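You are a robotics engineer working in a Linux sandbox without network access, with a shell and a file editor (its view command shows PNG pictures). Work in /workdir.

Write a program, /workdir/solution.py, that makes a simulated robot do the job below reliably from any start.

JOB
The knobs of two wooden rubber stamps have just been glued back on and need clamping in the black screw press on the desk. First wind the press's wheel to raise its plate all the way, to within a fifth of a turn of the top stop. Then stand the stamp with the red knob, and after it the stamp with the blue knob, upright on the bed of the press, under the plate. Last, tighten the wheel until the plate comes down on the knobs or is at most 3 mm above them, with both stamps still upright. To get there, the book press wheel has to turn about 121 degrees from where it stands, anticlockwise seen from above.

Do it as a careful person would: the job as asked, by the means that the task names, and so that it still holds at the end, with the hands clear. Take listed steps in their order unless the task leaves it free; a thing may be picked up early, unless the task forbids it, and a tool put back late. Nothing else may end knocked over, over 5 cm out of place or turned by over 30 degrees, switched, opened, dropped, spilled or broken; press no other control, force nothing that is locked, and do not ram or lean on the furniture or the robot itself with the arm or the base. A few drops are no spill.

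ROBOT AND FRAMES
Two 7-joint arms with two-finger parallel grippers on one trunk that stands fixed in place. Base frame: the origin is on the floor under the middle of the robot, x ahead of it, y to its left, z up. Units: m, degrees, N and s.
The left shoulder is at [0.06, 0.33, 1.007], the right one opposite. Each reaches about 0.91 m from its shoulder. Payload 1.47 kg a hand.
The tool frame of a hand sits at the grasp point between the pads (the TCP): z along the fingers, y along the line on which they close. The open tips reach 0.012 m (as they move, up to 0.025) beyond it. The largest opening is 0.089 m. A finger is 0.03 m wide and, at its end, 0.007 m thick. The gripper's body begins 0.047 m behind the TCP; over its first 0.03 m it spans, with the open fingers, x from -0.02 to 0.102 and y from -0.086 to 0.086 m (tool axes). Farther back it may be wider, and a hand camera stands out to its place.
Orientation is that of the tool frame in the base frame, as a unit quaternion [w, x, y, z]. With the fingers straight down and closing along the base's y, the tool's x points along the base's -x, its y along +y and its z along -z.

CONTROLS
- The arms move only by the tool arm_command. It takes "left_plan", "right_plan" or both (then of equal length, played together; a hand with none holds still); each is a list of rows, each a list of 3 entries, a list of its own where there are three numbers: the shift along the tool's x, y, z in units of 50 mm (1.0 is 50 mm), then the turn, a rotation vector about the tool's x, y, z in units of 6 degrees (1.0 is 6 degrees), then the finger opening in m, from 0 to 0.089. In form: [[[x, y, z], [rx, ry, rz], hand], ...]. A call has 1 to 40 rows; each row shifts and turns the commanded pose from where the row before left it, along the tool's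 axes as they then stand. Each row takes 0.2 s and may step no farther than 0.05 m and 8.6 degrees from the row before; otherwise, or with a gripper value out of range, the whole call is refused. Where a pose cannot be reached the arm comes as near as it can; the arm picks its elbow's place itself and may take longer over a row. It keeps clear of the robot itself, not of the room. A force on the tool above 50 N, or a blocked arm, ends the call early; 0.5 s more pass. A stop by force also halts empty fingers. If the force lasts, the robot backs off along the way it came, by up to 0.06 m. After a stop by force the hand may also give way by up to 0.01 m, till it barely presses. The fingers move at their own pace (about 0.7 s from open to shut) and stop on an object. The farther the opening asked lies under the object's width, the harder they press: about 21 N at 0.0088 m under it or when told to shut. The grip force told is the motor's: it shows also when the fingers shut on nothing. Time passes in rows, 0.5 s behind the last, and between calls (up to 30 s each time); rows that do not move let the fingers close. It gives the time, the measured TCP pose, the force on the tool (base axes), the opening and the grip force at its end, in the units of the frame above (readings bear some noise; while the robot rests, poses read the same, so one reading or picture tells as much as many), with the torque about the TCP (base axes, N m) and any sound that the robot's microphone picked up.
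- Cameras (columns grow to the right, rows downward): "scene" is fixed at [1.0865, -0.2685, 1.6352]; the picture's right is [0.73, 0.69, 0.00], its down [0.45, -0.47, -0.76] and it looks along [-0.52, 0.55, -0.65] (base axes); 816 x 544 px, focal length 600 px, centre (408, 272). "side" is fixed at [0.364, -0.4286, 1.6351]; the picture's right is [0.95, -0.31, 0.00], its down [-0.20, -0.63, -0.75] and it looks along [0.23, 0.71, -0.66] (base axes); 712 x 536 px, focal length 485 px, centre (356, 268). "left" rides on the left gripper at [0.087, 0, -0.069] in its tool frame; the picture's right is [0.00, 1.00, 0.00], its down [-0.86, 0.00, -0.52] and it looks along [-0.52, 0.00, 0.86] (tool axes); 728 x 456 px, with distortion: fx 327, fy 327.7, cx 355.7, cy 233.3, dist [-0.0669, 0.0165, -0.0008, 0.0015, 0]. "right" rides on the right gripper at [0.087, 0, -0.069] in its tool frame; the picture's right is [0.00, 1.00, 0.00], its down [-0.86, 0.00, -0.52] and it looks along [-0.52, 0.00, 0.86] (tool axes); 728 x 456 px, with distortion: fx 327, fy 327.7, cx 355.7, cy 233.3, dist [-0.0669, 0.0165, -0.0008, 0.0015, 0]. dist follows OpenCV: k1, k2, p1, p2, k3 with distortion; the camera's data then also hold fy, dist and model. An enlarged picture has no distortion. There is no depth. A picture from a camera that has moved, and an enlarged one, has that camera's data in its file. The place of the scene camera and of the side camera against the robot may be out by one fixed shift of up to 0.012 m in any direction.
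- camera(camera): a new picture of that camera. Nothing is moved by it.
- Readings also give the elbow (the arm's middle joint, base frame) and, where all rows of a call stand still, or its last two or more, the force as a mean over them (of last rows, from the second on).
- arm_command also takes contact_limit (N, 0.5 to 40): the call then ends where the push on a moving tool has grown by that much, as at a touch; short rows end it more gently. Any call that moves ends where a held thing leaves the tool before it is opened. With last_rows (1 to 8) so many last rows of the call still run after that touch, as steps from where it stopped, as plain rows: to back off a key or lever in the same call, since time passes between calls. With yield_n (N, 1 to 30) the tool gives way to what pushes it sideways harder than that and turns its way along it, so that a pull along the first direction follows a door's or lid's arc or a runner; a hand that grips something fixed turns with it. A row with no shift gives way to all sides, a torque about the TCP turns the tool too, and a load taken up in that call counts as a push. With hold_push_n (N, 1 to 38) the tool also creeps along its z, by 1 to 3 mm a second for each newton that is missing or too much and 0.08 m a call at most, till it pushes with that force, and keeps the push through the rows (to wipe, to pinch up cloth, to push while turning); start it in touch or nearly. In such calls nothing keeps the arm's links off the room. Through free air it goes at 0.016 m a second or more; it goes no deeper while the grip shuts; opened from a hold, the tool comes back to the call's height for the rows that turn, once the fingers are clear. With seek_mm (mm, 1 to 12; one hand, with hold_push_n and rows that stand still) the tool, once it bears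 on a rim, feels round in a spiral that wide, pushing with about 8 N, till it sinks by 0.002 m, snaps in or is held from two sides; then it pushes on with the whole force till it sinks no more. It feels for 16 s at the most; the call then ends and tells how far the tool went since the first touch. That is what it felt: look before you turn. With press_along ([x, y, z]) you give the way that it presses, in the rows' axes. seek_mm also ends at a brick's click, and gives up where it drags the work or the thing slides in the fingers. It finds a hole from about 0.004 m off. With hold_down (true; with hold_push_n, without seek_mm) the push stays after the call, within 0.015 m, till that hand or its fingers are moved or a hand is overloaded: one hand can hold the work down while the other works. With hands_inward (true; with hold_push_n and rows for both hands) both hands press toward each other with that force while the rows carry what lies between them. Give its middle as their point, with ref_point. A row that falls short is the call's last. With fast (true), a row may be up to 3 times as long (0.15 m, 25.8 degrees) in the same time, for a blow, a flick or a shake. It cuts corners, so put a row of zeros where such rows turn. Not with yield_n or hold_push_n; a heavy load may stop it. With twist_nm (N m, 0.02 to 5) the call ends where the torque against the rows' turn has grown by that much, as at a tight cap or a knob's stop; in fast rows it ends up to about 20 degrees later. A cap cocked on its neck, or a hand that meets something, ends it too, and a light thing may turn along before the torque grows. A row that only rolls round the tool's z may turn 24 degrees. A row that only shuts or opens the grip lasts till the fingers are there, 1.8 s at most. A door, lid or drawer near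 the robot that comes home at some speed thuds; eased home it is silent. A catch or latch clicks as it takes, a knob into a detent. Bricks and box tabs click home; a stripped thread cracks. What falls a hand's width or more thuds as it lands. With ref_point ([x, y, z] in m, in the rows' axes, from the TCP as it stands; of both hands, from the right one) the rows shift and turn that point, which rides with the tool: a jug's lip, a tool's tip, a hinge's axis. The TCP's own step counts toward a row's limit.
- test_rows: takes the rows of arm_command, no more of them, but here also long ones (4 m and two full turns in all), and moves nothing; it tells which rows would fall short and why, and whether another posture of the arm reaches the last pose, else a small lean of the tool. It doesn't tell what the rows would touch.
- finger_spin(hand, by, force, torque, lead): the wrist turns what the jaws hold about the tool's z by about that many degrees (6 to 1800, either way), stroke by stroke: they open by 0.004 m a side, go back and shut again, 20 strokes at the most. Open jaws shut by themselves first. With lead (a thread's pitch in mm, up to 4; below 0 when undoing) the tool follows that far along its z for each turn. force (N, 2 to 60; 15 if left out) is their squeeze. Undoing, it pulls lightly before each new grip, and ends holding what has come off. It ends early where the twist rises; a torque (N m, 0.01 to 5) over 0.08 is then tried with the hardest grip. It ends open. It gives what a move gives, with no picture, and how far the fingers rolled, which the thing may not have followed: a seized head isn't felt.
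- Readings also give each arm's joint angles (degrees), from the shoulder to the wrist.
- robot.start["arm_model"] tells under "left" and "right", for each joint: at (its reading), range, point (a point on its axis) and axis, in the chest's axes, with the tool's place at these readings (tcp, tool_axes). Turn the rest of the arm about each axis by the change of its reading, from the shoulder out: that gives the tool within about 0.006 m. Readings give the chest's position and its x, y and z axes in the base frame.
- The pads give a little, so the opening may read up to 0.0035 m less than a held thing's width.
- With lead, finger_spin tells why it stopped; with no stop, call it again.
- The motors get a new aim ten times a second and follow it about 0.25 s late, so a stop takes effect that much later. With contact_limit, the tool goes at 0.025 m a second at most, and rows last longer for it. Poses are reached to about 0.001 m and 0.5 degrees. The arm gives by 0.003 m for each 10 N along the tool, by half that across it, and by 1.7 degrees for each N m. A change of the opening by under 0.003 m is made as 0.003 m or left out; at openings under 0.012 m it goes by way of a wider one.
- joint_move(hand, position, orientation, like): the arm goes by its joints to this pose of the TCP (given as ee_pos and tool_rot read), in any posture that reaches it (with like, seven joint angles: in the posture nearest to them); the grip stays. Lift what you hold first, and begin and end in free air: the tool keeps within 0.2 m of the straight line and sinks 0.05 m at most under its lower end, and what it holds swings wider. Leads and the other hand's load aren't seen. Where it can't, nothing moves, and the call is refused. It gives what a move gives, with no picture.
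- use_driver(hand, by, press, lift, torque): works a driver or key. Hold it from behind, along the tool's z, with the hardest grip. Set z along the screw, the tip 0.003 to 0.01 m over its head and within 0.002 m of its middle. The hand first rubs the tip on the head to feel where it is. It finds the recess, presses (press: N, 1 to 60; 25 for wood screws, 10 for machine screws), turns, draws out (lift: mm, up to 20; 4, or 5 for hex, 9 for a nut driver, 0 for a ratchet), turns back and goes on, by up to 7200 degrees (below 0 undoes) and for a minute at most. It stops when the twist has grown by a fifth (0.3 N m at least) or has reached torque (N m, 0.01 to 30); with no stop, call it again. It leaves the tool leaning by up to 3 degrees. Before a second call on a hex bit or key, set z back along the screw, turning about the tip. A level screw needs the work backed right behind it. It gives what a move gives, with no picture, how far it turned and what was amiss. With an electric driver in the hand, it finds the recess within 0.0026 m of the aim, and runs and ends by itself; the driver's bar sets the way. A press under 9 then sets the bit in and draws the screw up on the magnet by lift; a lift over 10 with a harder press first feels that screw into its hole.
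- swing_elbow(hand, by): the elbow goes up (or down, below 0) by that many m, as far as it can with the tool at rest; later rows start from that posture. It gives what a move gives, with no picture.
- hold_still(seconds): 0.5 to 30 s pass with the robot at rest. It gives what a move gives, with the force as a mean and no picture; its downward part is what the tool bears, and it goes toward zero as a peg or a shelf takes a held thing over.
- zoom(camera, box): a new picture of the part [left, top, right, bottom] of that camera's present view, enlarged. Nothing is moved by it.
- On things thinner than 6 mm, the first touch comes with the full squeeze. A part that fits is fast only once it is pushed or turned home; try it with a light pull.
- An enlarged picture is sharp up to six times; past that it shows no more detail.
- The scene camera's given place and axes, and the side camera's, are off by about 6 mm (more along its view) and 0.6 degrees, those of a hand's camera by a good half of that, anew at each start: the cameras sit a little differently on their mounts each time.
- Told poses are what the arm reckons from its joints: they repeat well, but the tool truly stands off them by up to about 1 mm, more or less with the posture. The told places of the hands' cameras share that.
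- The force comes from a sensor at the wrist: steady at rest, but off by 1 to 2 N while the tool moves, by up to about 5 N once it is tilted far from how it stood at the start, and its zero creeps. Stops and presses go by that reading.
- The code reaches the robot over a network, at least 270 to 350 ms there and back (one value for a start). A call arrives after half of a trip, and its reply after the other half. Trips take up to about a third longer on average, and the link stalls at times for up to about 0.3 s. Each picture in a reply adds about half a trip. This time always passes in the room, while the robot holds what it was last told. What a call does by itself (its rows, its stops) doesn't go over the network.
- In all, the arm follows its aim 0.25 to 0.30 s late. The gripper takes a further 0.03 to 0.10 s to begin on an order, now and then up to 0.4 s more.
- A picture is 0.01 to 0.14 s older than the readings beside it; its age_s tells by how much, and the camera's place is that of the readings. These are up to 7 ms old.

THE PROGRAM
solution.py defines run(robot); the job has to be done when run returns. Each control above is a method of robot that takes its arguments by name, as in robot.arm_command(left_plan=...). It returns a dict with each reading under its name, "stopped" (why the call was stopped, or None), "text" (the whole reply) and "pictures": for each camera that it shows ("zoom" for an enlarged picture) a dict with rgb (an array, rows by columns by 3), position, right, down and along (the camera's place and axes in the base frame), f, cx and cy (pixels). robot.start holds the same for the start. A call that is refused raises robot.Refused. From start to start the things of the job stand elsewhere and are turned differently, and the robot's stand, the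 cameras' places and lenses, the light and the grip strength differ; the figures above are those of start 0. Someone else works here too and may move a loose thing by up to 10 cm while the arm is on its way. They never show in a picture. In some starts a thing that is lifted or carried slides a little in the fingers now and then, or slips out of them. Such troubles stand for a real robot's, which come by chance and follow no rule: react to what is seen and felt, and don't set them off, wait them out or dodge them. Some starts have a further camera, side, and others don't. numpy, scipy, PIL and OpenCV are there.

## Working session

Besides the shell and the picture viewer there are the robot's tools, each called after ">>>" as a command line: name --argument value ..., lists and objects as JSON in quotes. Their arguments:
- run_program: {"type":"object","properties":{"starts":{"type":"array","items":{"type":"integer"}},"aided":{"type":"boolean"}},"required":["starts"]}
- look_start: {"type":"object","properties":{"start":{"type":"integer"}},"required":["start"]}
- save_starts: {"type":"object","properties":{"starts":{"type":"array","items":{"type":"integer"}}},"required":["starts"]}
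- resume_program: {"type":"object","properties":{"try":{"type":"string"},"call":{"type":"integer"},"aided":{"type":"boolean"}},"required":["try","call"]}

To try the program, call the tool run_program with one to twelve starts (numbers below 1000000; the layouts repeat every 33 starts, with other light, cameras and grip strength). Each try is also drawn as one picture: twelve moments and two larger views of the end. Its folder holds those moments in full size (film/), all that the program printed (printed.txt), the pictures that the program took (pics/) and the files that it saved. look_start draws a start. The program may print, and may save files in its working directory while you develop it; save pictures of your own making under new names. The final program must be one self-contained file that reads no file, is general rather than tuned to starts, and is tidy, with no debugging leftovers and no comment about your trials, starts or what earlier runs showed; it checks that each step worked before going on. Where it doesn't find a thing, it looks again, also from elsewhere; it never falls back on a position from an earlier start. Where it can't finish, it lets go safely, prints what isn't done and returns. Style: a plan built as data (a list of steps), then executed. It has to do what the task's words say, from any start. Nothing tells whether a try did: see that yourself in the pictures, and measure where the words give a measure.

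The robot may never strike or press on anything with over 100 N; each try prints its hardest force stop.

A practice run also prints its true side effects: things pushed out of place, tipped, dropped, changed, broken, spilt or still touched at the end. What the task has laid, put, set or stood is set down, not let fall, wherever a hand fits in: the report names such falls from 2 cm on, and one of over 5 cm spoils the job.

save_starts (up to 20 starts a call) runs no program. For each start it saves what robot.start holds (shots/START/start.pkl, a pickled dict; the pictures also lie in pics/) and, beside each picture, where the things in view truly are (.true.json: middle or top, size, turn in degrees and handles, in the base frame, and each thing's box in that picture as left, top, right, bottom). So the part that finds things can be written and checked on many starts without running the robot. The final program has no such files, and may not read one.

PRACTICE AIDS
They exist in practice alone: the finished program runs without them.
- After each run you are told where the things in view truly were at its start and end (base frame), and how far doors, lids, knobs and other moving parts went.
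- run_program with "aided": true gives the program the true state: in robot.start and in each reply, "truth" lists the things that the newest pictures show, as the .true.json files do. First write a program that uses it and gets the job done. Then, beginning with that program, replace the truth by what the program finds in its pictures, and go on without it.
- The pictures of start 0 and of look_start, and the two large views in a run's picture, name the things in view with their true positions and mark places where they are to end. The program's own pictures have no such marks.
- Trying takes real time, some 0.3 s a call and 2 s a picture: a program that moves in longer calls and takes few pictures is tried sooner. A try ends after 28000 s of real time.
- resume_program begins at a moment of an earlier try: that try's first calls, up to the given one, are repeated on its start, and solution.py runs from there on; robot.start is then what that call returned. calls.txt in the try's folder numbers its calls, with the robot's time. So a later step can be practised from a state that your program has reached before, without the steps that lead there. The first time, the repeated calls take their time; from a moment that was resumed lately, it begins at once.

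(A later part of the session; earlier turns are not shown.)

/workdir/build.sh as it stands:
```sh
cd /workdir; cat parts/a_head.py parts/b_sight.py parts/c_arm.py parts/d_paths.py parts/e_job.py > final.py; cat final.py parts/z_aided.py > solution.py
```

```bash
cd /workdir && ls && sh build.sh && wc -l final.py solution.py parts/*.py && cat parts/a_head.py
```

```text
__pycache__
build.sh
cam.py
colours.py
diag.py
e1.py
ed.py
final.py
held.py
jm.py
kin.py
lib0.py
mc.py
mc1.txt
mc2.py
mc2.txt
mont.py
nulltest.py
ov.py
parts
parts_v15
pics
plantest.py
ptest.py
rep30.py
rl.py
runs
scat.py
shots
solution.py
start0
stest.py
summ.py
t1.py
t2.py
t3.py
t4.py
view
  1300 final.py
  1369 solution.py
   217 parts/a_head.py
   232 parts/b_sight.py
   255 parts/c_arm.py
   166 parts/d_paths.py
   430 parts/e_job.py
    19 parts/x_probe.py
    27 parts/x_topple.py
    69 parts/z_aided.py
  4084 total
"""Clamp two rubber stamps in a screw press.

The press is found by fitting its outline to the pictures, the stamps by the
outline of their coloured knobs.  Every move is first played through on a
model of the arm.  PLAN, at the end, lists the steps.

Units are m, degrees and N.  The press frame has its origin on the desk under
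the screw, x towards the back of the press and z up.
"""
from functools import cache, partial

import cv2
import numpy as np
from scipy import optimize
from scipy.sparse import csgraph
from scipy.spatial.transform import Rotation

UP = np.array([0.0, 0.0, 1.0])

DESK_Z = 0.76                   # where the search begins

# The press.
BED = (0.13, 0.19)              # half depth, half width
BED_TOP = 0.026
PLATE = (0.12, 0.14)
PLATE_UNDER = 0.126             # at the top stop
PLATE_THICK = 0.014
PITCH = 0.025                   # travel of the plate in one turn
WHEEL_RADIUS = 0.11
WHEEL_Z = 0.291
CRANK_GRIP_Z = 0.342
CRANK_TOP = 0.362
RAISE_TURN = 121.0              # anticlockwise, as the job says

# Kept clear, whatever stands there: behind the press, beside the desk, and the rest of the desk.
SURROUNDINGS = [(0.72, 0, 0.5, 2, 0, 0, 2), (0, 1.5, 2, 1, 0, 0, 0.55),
                (0.3, -1.53, 0.48, 1, 0, 0, 0.15), (0.3, -0.6, 0.28, 0.38, 0, 0, 0.12)]
DESK_AIR = (0, 0, 0.3, 1, 0, 0, 0.085)      # where a stamp may stand unseen
DOORSTEP = -0.18                # x of a stamp that is just clear of the bed

# Views for a hand's camera: target in the press frame, distance, elevation.
PRESS_VIEWS = [((0, 0, 0.15), 0.42, 42), ((-0.03, -0.03, 0.15), 0.45, 72)]
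SEARCH_VIEWS = [((-0.07, 0, 0.07), 0.27, 24), ((-0.2, -0.15, 0), 0.35, 65), ((-0.15, -0.42, 0), 0.35, 65),
                ((-0.2, 0.12, 0), 0.35, 65), ((-0.05, 0, 0.07), 0.3, 20)]

# A stamp: height over its foot and radius, up the knob.
KNOB = np.array([[0.021, 0.0078], [0.032, 0.0069], [0.043, 0.006], [0.061, 0.0138], [0.075, 0.012], [0.079, 0.003]])
BULB_Z, BULB_RADIUS = KNOB[3]
STAMP_HEIGHT = 0.08
BLOCK_RADIUS = 0.034
BLOCK_TOP = 0.021
KNOB_GRIP_Z = 0.052
LYING_Z = 0.015                 # of its axis, when it has fallen over
OTHER = {"red": "blue", "blue": "red"}

# The hand.
WIDE, AJAR, NARROW, HOLDING, SHUT = 0.089, 0.056, 0.046, 0.028, 0.0
KNOB_WIDTH, CRANK_WIDTH = (0.022, 0.032), (0.016, 0.03)     # openings that tell of a good grip
KNOB_AHEAD, CRANK_AHEAD = 0.011, 0.003                      # how far beyond the TCP they are held
TIP_AHEAD, TIP_HALF_WIDTH = 0.0137, 0.011                   # of the wide open fingers
CAMERA_AT, CAMERA_DIP = np.array([0.087, 0, -0.069]), 31.2
GIVE = 0.00015                  # of the arm, for each newton
HARDEST_PUSH = 36.0             # on the crank
STROKE = 35.0                   # the wheel's turn between two grips


class Trouble(Exception):
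    """A step did not work."""


class NoWay(Trouble):
    """The empty hand did not get to where a step wanted it; nothing is harmed."""


class Hopeless(Trouble):
    """A step did not work in any of the ways that were tried."""


# ---------------------------------------------------------------- geometry

def unit(v):
    return v / np.linalg.norm(v, axis=-1, keepdims=True)


def wrap(angle):
    return (angle + 180.0) % 360.0 - 180.0


def heading(angle):
    """Level unit vector(s) in the direction of angle."""
    a = np.radians(angle)
    return np.stack([np.cos(a), np.sin(a), np.zeros_like(a)], -1)


def bearing(v):
    return np.degrees(np.arctan2(v[..., 1], v[..., 0]))


def yawed(angle):
    """Rotation(s) about the vertical."""
    x = heading(angle)
    return np.stack([x, heading(angle + 90.0), np.broadcast_to(UP, x.shape)], -1)


def tool_axes(azimuth, dip):
    """Fingers along azimuth and dip below level, closing level, camera on top."""
    azimuth, dip = np.broadcast_arrays(azimuth, dip)
    ahead, d = heading(azimuth), np.radians(dip)[..., None]
    z = np.cos(d) * ahead - np.sin(d) * UP
    x = np.sin(d) * ahead + np.cos(d) * UP
    return np.stack([x, np.cross(z, x), z], -1)


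def turn_between(a, b):
    """Rotation vector(s) in a's axes, in radians, from a to b."""
    return Rotation.from_matrix(np.swapaxes(a, -1, -2) @ b).as_rotvec()


def between(start, end, step, turn):
    """The poses that lead from start to end in even steps."""
    (p0, r0), (p1, r1) = start, end
    spin = turn_between(r0, r1)
    need = max(np.linalg.norm(p1 - p0, axis=-1).max() / step,
               np.degrees(np.linalg.norm(spin, axis=-1).max()) / turn)
    n = max(1, int(np.ceil(need)))
    return [(p0 + (p1 - p0) * k / n, r0 @ Rotation.from_rotvec(spin * k / n).as_matrix())
            for k in range(1, n + 1)]


class Press:
    """Where the press stands, and how its wheel and plate stand."""

    def __init__(self, origin, yaw, drop=RAISE_TURN / 360.0 * PITCH, crank=None):
        self.origin, self.yaw = np.array(origin, float), float(yaw)
        self.drop = drop        # of the plate below the top stop
        self.crank = crank      # its direction from the screw, in the press frame

    def world(self, points):
        return self.origin + np.asarray(points, float) @ yawed(self.yaw).T

    def local(self, points):
        return (points - self.origin) @ yawed(self.yaw)

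    def crank_at(self, angle, z=CRANK_GRIP_Z):
        return self.world(WHEEL_RADIUS * heading(angle) + z * UP)

    def turn_to(self, angle):
        """Note that the crank has come to angle by less than half a turn."""
        if self.crank is not None:
            self.drop -= wrap(angle - self.crank) / 360 * PITCH
        self.crank = angle

    def on_bed(self, point):
        return bool(np.all(np.abs(self.local(point)[:2]) < BED))

    def roofs(self, points):
        """Whether the plate is in the way of a hand that comes down to these points."""
        return np.all(np.abs(self.local(points)[..., :2]) < np.array(PLATE) + 0.02, -1)

    def under_plate(self, stamp):
        return stamp.upright and bool(np.all(np.abs(self.local(stamp.foot)[:2]) < np.array(PLATE) - 0.028))

    def way_out(self, points, tool):
        """The level shift, against the way that the fingers point, that brings points clear of the bed."""
        ahead, local = unit(tool[..., 2] * (1 - UP)), self.local(points)
        inside = np.maximum(local[..., 0] - DOORSTEP, 0) * (np.abs(local[..., 1]) < BED[1])
        return -(inside / np.maximum(ahead @ heading(self.yaw), 0.5))[..., None] * ahead

    def solids(self, crank=True):
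        """Upright prisms: x, y, half depth, half width, corner radius, bottom, top."""
        under = PLATE_UNDER - self.drop
        solids = [(0, 0, *BED, 0, 0, BED_TOP),
                  (0, 0, *PLATE, 0, under, under + PLATE_THICK),
                  (0, 0, 0, 0.165, 0.027, 0, 0.23),
                  (0, 0, 0, 0, WHEEL_RADIUS + 0.01, WHEEL_Z - 0.01, WHEEL_Z + 0.012)]
        if crank and self.crank is None:
            solids.append((0, 0, 0, 0, WHEEL_RADIUS + 0.015, WHEEL_Z, CRANK_TOP))
        elif crank:
            solids.append((*WHEEL_RADIUS * heading(self.crank)[:2], 0, 0, 0.015, WHEEL_Z, CRANK_TOP))
        return solids


class Stamp:
    """A stamp's place: the middle of its foot, and its axis from foot to knob."""

    def __init__(self, foot, axis=UP):
        self.foot, self.axis = np.array(foot, float), unit(np.array(axis, float))

    def at(self, height):
        return self.foot + height * self.axis

    def world(self, points):
        side = unit(np.cross(self.axis, [1.0, 0, 0] if self.upright else UP))
        return self.foot + points @ [side, np.cross(self.axis, side), self.axis]

    @property
    def upright(self):
        return self.axis[2] > 0.9

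    def solids(self, press):
        x, y, z = press.local(self.foot)
        if self.upright:
            return [(x, y, 0, 0, BLOCK_RADIUS, 0, z + BLOCK_TOP), (x, y, 0, 0, 0.015, 0, z + STAMP_HEIGHT)]
        parts = [(press.local(self.at(height)), radius) for height, radius in ((0.01, 0.034), (0.06, 0.02))]
        return [(p[0], p[1], 0, 0, radius, 0, p[2] + 0.018) for p, radius in parts]


def distance_to(solids, points):
    """Distance of points (press frame) from the nearest prism or the desk."""
    nearest = points[..., 2].copy()
    for x, y, depth, width, radius, bottom, top in solids:
        dx, dy = np.abs(points[..., 0] - x) - depth, np.abs(points[..., 1] - y) - width
        side = np.hypot(np.maximum(dx, 0), np.maximum(dy, 0)) - radius
        rise = np.maximum(bottom - points[..., 2], points[..., 2] - top)
        np.minimum(nearest, np.hypot(np.maximum(side, 0), np.maximum(rise, 0)), out=nearest)
    return nearest
```

```bash
cd /workdir && cat parts/e_job.py
```

```text
# ---------------------------------------------------------------- the job

class Job:
    """What is known of the desk, and the steps that PLAN names."""

    def __init__(self, robot):
        self.robot = robot
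        self.hands = [Hand(robot, "left"), Hand(robot, "right")]    # later the one nearer the press first
        self.rng = np.random.default_rng(0)
        self.press = None
        self.stamps = {"red": None, "blue": None}
        self.unseen = set(self.stamps)      # those whose place is only a guess
        self.push_limit = 14.0

    # Getting about.

    def room(self, hand, but=None, more=()):
        """What hand has to keep clear of; but names the crank or a stamp that it is to touch."""
        solids = self.press.solids(crank=but != "crank") + list(more)
        for colour, stamp in self.stamps.items():
            if colour != but and stamp is not None:
                solids += stamp.solids(self.press)
        return Room(self.press, solids, hand.arm, self.hands[hand is self.hands[0]])

    def best_way(self, hand, room, ways, path_of, count):
        """The best of some random ways and postures, as (way, first posture); None if none will do."""
        for batch in (count, 3 * count):
            way, dislike = ways(batch)
            first = path_of(way)[0]
            q = hand.arm.postures(first[0].mean(0), batch, self.rng)
            q[::5] = hand.joints
            q, miss = hand.arm.solve(q, first, 30)
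            fine = np.flatnonzero((miss < 0.001) & (hand.arm.slack(q) > 8) & (hand.arm.ease(q) > 0) & (dislike < np.inf))
            if len(fine):
                cost = room.rate(q[fine], path_of(pick(way, fine))) + dislike[fine]
                cost += np.linalg.norm(q[fine] - hand.joints, axis=1) / 120
                if np.isfinite(cost.min()):
                    best = fine[np.argmin(cost)]
                    return pick(way, [best]), q[best]
        return None

    def can_follow(self, hand, room, path):
        """Whether the arm can go on along path from the posture that it has now."""
        here = hand.aim[0][None], hand.aim[1][None], hand.opening, None
        return np.isfinite(room.rate(hand.joints[None], [here, *path], strict=False)[0])

    def travel(self, hand, goal):
        """Bring the empty hand to the posture goal, well above anything that may stand on the desk."""
        room = self.room(hand, more=[DESK_AIR])
        for _ in range(5):
            route = room.route(hand.joints, goal, hand.opening, self.rng)
            if route is not None and (all(hand.swing(q) for q in route) or hand.is_at(goal)):
                return
        raise NoWay("no free way was found for the arm")

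    def park(self, hand):
        """Fold the arm high and near its shoulder, a little outward."""
        goal = np.array([15 * np.sign(hand.arm.shoulder[1]), -30, 0, 75, 0, 105, np.clip(hand.joints[6], -150, 150)])
        if np.abs(goal - hand.joints).max() > 5:
            self.travel(hand, goal)

    def withdraw(self, hand):
        """Draw a low hand out from under the plate, if it is there, look at what it leaves, and raise it."""
        if self.press.local(hand.aim[0])[2] < PLATE_UNDER:
            p, r = hand.aim
            tips = p + 0.02 * r[:, 2]
            if self.press.roofs(tips):
                p = p + self.press.way_out(tips, r)
                hand.move([(p, r)], step=0.02)
            if hand.opening != SHUT:
                self.note_stamps(hand.picture())
            hand.move([(p + 0.08 * UP - 0.03 * r[:, 2], r)], step=0.02)
            hand.grip(max(hand.opening, AJAR))

    def let_go(self):
        """Set down what a hand holds, open it and take it off the press."""
        self.unseen = set(self.stamps)
        for hand in self.hands if self.press else []:
            try:
                height = self.press.local(hand.pose[0])[2]
                if height < WHEEL_Z:
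                    if hand.load is not None:
                        self.set_down(hand)
                    self.withdraw(hand)
                elif height < CRANK_TOP + 0.02:
                    hand.grip(AJAR)
                    hand.move([over_crank(hand.aim)])
            except (Trouble, self.robot.Refused) as why:
                print(f"The {hand.side} hand could not be taken away: {why}.")

    # Looking.

    def view(self, target, distance, elevation):
        """A picture of target (press frame) by the first hand; None if that can't get there."""
        hand, press = self.hands[0], self.press
        self.park(self.hands[1])
        found = self.best_way(hand, self.room(hand, more=[DESK_AIR]),
                              lambda n: ways_to_look(press, self.rng, n, press.world(target), distance, elevation),
                              lambda way: [(way["tcp"], way["tool"], WIDE, None)], 300)
        if found is None:
            return None
        self.travel(hand, found[1])
        hand.grip(WIDE)
        return hand.picture()

    def note_stamps(self, picture):
        """Note the stamps that a picture shows; gives their colours."""
        found = {colour: find_stamp(self.press, picture, colour) for colour in self.stamps}
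        found = {colour: stamp for colour, stamp in found.items() if stamp is not None}
        self.stamps.update(found)
        self.unseen -= set(found)
        return set(found)

    def shows(self, colour, view):
        picture = self.view(*view)
        return picture is not None and colour in self.note_stamps(picture)

    def look_closely(self, colour):
        """Look steeply down on a stamp, where nothing roofs it; only so is a fallen one sure to be told."""
        for _ in range(3):
            middle = self.stamps[colour].at(0.04)
            if self.press.roofs(middle) or not self.shows(colour, (self.press.local(middle), 0.22, 75)):
                break
            if np.linalg.norm(self.stamps[colour].at(0.04) - middle) < 0.04:
                break

    def search(self, colour):
        """Look for a stamp where it was last, then under the plate and all over the desk."""
        if self.stamps[colour] is not None:
            self.look_closely(colour)
        for view in SEARCH_VIEWS:
            if colour in self.unseen and self.shows(colour, view):
                self.look_closely(colour)
        if colour in self.unseen:
            raise Hopeless(f"the {colour} stamp is not to be seen")

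    def overviews(self):
        """Sets of pictures of the room: those of the start, then new ones from raised hands."""
        pictures = self.robot.start["pictures"]
        near = [Picture(pictures[hand.side], hand) for hand in self.hands]
        yield near, [Picture(data) for name, data in pictures.items() if name in ("scene", "side")]
        for outward in (10, 45):
            for hand in self.hands:
                hand.swing(np.array([outward * np.sign(hand.arm.shoulder[1]), -30, 0, 75, 0, 55, 0]))
            yield [hand.picture() for hand in self.hands], [Picture(self.robot.camera(camera="scene")["pictures"]["scene"])]

    def find_press(self):
        for near, fixed in self.overviews():
            guesses = [fit_press(press, near + fixed, 0.015) for press in search_press(near + fixed)]
            press, match = max(guesses, key=lambda guess: guess[1])
            if match > 0.2:
                self.press = fit_press(press, near, 0.004)[0]
                self.hands.sort(key=lambda hand: np.linalg.norm(hand.arm.shoulder - press.origin))
                for picture in fixed + near:
                    self.note_stamps(picture)
                return
        raise Hopeless("the press is not to be seen")

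    def measure_press(self):
        """Fit the press to two close pictures, and find the crank in them."""
        pictures = [self.view(target, distance, elevation) for target, distance, elevation in PRESS_VIEWS]
        pictures = [picture for picture in pictures if picture is not None]
        if not pictures:
            raise Trouble("the press is out of reach")
        self.press, match = fit_press(fit_press(self.press, pictures, 0.008)[0], pictures, 0.003)
        angle, clearness = find_crank(self.press, pictures, np.arange(0.0, 360, 1))
        if match < 0.02 or clearness < 0.3:
            raise Trouble("the press and its crank don't show where they should")
        self.press.turn_to(angle)
        for picture in pictures:
            self.note_stamps(picture)

    def feel_desk(self):
        """Touch the desk lightly for its true height; what the camera was out by is kept as its shift."""
        hand, press = self.hands[0], self.press
        sighted = hand.pose[1]
        for _ in range(4):
            found = self.best_way(hand, self.room(hand), partial(ways_to_touch, press, self.rng),
                                  lambda way: [(way["tcp"] - z * UP, way["tool"], WIDE, None) for z in (0, 0.095)], 400)
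            if found is None:
                break
            self.travel(hand, found[1])
            self.note_stamps(hand.picture())
            over, tool = hand.aim
            if not self.can_follow(hand, self.room(hand), [(over[None] - 0.095 * UP, tool[None], WIDE, None)]):
                continue
            touched = (hand.shift(-0.092 * UP, contact_limit=4)
                       and not hand.shift(-0.036 * UP, step=0.002, contact_limit=3))
            level = hand.pose[0][2] - np.abs(hand.pose[1][2]) @ [TIP_HALF_WIDTH, 0, TIP_AHEAD]
            hand.move([(over, tool)])
            if touched:
                error = (level - press.origin[2]) * UP
                press.origin += error
                hand.camera_shift += sighted.T @ error
                return
        raise Trouble("the desk could not be felt")

    # The wheel.

    def sight_crank(self, hand, within):
        """Correct the crank's angle from a close picture."""
        angle, clearness = find_crank(self.press, [hand.picture()], self.press.crank + np.arange(-within, within, 0.25))
        if clearness < 0.3:
            raise Trouble("the crank doesn't show where it should")
        self.press.turn_to(angle)

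    def take_crank(self, turn):
        """Bring the open fingers round the crank, in a posture that is good for as much of turn as can be."""
        hand, press = self.hands[0], self.press
        self.park(self.hands[1])
        stroke = np.sign(turn) * STROKE
        for reach in (turn, turn / 2, stroke):
            found = self.best_way(hand, self.room(hand, "crank"), lambda n: ways_to_wind(self.rng, n),
                                  lambda way: winding_path(press, hand.arm.shoulder, reach, way), 400)
            if found is not None:
                break
        else:
            raise Trouble("the crank is out of reach")
        way, posture = found
        self.travel(hand, posture)
        hand.grip(WIDE)
        self.sight_crank(hand, 15)
        first = stroke_poses(press, hand.arm.shoulder, press.crank, stroke, pick(way, 0))[0]
        hand.move([over_crank(first)], AJAR)
        hand.move([first], contact_limit=8)
        return way

    def stroke(self, turn, way, gently):
        """Grip the crank, turn it and let it go; False if something stopped it."""
        hand, press = self.hands[0], self.press
        start, way = press.crank, pick(way, 0)
        hand.move(stroke_poses(press, hand.arm.shoulder, start, turn, way)[:1])
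        unloaded = hand.force
        hand.grip(SHUT)
        if not CRANK_WIDTH[0] < hand.width < CRANK_WIDTH[1]:
            raise Trouble("the crank is not between the fingers")
        # A pull towards or away from the screw tells how far off the wheel's middle was taken to be.
        outward = heading(press.yaw + start)
        press.origin += GIVE * ((hand.force - unloaded) @ outward) * outward
        went = hand.follow(stroke_poses(press, hand.arm.shoulder, start, turn, way),
                           step=0.002 if gently else 0.03, contact_limit=self.push_limit)
        if went:
            push = abs((hand.force - unloaded) @ heading(press.yaw + start + turn + 90))
            self.push_limit = min(1.2 * max(push, 4.0) + 7, HARDEST_PUSH)
        press.turn_to(bearing(press.local(hand.pose[0] + CRANK_AHEAD * hand.pose[1][:, 2])))
        hand.grip(AJAR)
        self.sight_crank(hand, 6)
        return went

    def wind(self, drop, overrun):
        """Turn the wheel until it stops, which it should when the plate is drop below the top stop."""
        hand, press = self.hands[0], self.press
        sense, way, stalls = np.sign(press.drop - drop), None, 0

        def to_go():
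            return sense * (press.drop - drop) / PITCH * 360

        for _ in range(60):
            near_end, before = to_go() < 22, to_go()
            turn = sense * (STROKE if near_end else min(STROKE, before - 12))
            if way is not None:
                path = winding_path(press, hand.arm.shoulder, turn, way)[1:]
                if not self.can_follow(hand, self.room(hand, "crank"), path):
                    hand.move([over_crank(hand.aim)])
                    way = None
            if way is None:
                way = self.take_crank(sense * (max(before, 0) + STROKE))
            went = self.stroke(turn, way, near_end)
            stalls = 0 if went else 1 + stalls * (before - to_go() < 4)
            if stalls and to_go() < 10 or stalls > 1 and to_go() < 40:
                hand.move([over_crank(hand.aim)])
                return
            if to_go() < -overrun:
                raise Trouble("the wheel meets no stop")
            if stalls > 1 and self.push_limit == HARDEST_PUSH:
                raise Trouble("the wheel stands fast too early")
            if stalls and to_go() >= 40:
                self.push_limit = min(self.push_limit + 5, HARDEST_PUSH)
        raise Trouble("the wheel doesn't get on")

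    def raise_plate(self):
        if self.press.drop != 0:
            self.wind(0.0, overrun=1440)
            self.press.drop = 0.0

    def tighten(self):
        self.wind(PLATE_UNDER - BED_TOP - STAMP_HEIGHT, overrun=45)

    # The stamps.

    def choices(self, colour, hand, aside):
        """The kinds of way to try for a stamp: into the press if a low way leads there, else to a better place."""
        press, stamp, other = self.press, self.stamps[colour], self.stamps[OTHER[colour]]
        into_press = partial(partial, ways_into_press, press, self.rng, stamp, other)
        over_desk = partial(partial, ways_over_desk, press, self.rng, stamp, other, hand.arm.shoulder)
        if not stamp.upright:
            return [over_desk("right"), over_desk("right"), over_desk("turn")]
        if aside:
            return [over_desk("aside")]
        last = [into_press([0.06, 0.1]), over_desk("stage")]
        before_press = abs(press.local(stamp.foot)[1]) < PLATE[1]
        return [into_press([0.01]), into_press([0.036]), *(last if before_press else last[::-1])]

    def plan_carry(self, wanted):
        """Colour, hand, way and first posture of the next carry; the other stamp goes aside if it is in the way."""
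        other = self.stamps[OTHER[wanted]]
        in_the_way = (other is not None and not self.press.under_plate(other)
                      and np.linalg.norm(other.at(0.04) - self.stamps[wanted].at(0.04)) < 0.15)
        for colour in (wanted, OTHER[wanted])[:1 + in_the_way]:
            stamp = self.stamps[colour]
            for hand, idle in (self.hands, self.hands[::-1]):
                self.park(idle)
                for ways in self.choices(colour, hand, aside=colour != wanted):
                    found = self.best_way(hand, self.room(hand, colour), ways,
                                          lambda way: list(carrying_path(self.press, stamp, way).values()), 2500)
                    if found is not None:
                        return colour, hand, *found
        raise Trouble(f"the {wanted} stamp is out of reach")

    def still_there(self, hand, colour):
        """Look at a stamp again from close by; False if it isn't about where it was taken to be."""
        before = self.stamps[colour]
        self.unseen.add(colour)
        if colour not in self.note_stamps(hand.picture()):
            return False
        stamp = self.stamps[colour]
        return np.linalg.norm(stamp.at(BULB_Z) - before.at(BULB_Z)) < 0.02 and stamp.axis @ before.axis > 0.94

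    def take_stamp(self, hand, colour, way):
        """Close the fingers on the knob; gives the poses of the whole path, or None if it has to be planned anew."""
        hand.grip(WIDE)
        for index, name in ((1, "near"), (2, "grip")):
            there = self.still_there(hand, colour)
            path = carrying_path(self.press, self.stamps[colour], way)
            poses = {key: (p[0], r[0]) for key, (p, r, _, _) in path.items()}
            if not (there and self.can_follow(hand, self.room(hand, colour), list(path.values())[index:])
                    and hand.follow([poses[name]], path[name][2], contact_limit=6)):
                return None
        self.unseen.add(colour)
        hand.grip(SHUT)
        if KNOB_WIDTH[0] < hand.width < KNOB_WIDTH[1]:
            (p, r), stamp = hand.pose, self.stamps[colour]
            hand.load = Stamp((stamp.foot - p) @ r, stamp.axis @ r)
            return poses
        hand.grip(path["grip"][2])
        return None

    def carry(self, hand, colour, poses):
        """Bring the held stamp over its spot; it stays before the press if it has slid in the fingers."""
        gripped = knob_level(hand, colour)
        if (hand.follow([poses["lift"], poses["free"]], step=0.012)
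                and hand.follow([poses["via"], poses["there"], poses["door"]], step=0.02, turn=4)):
            if abs(knob_level(hand, colour) - gripped) < 0.004:
                if not hand.follow([poses["inside"]], contact_limit=5) and hand.holds():
                    far_in = np.linalg.norm(hand.pose[0] - poses["inside"][0]) < 0.02
                    hand.follow([poses["door"]] if not far_in else [between(hand.aim, poses["door"], 0.002, 9)[0]])

    def set_down(self, hand):
        """Lower a held stamp until it touches, and let it go; gives where it should be."""
        (p, r), load = hand.pose, hand.load
        stamp = Stamp(p + r @ load.foot, r @ load.axis)
        height = stamp.world(BLOCK)[:, 2].min() - self.press.origin[2] - BED_TOP * self.press.on_bed(stamp.foot)
        if hand.holds():
            if height < 0.008 or hand.shift((0.005 - height) * UP, step=0.004, contact_limit=6):
                hand.shift(-0.016 * UP, step=0.002, contact_limit=3)
            hand.grip(AJAR)
        hand.load = None
        return Stamp(stamp.foot - height * UP, stamp.axis)

    def stand_stamp(self, wanted):
        for _ in range(15):
            if wanted in self.unseen:
                self.search(wanted)
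            if self.press.under_plate(self.stamps[wanted]):
                return
            colour, hand, way, posture = self.plan_carry(wanted)
            self.travel(hand, posture)
            poses = self.take_stamp(hand, colour, way)
            if poses is not None:
                self.carry(hand, colour, poses)
                self.stamps[colour] = self.set_down(hand)
            self.withdraw(hand)
        raise Hopeless(f"the {wanted} stamp doesn't get there")

    def check_stamps(self):
        self.unseen = set(self.stamps)
        for colour in self.stamps:
            if colour in self.unseen:
                self.search(colour)
            if not self.press.under_plate(self.stamps[colour]):
                raise Trouble(f"the {colour} stamp doesn't stand under the plate")

    def park_both(self):
        for hand in self.hands:
            self.park(hand)


# What is done, by which step with which arguments, and the step to go back to if it fails.
PLAN = [
    ("find the press", Job.find_press, (), 0),
    ("measure the press and its crank", Job.measure_press, (), 1),
    ("feel the height of the desk", Job.feel_desk, (), 1),
    ("wind the plate up to its top stop", Job.raise_plate, (), 1),
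    ("stand the red stamp under the plate", Job.stand_stamp, ("red",), 4),
    ("stand the blue stamp under the plate", Job.stand_stamp, ("blue",), 5),
    ("see that both stand there", Job.check_stamps, (), 4),
    ("bring the plate down on the knobs", Job.tighten, (), 1),
    ("see that both still stand there", Job.check_stamps, (), 3),
    ("take the hands away", Job.park_both, (), 9),
]
SETBACKS = 8


def run(robot):
    job, index, setbacks = Job(robot), 0, 0
    while index < len(PLAN):
        words, step, arguments, back_to = PLAN[index]
        try:
            step(job, *arguments)
            index += 1
        except (Trouble, robot.Refused) as why:
            print(f"Could not {words}: {why}.")
            job.let_go()
            setbacks += 1
            if isinstance(why, Hopeless) or setbacks > SETBACKS:
                print("Not done: " + "; ".join(step[0] for step in PLAN[index:]) + ".")
                return
            index = index if isinstance(why, NoWay) else back_to
    print("Done: both stamps stand under the plate, which is down on their knobs.")
```

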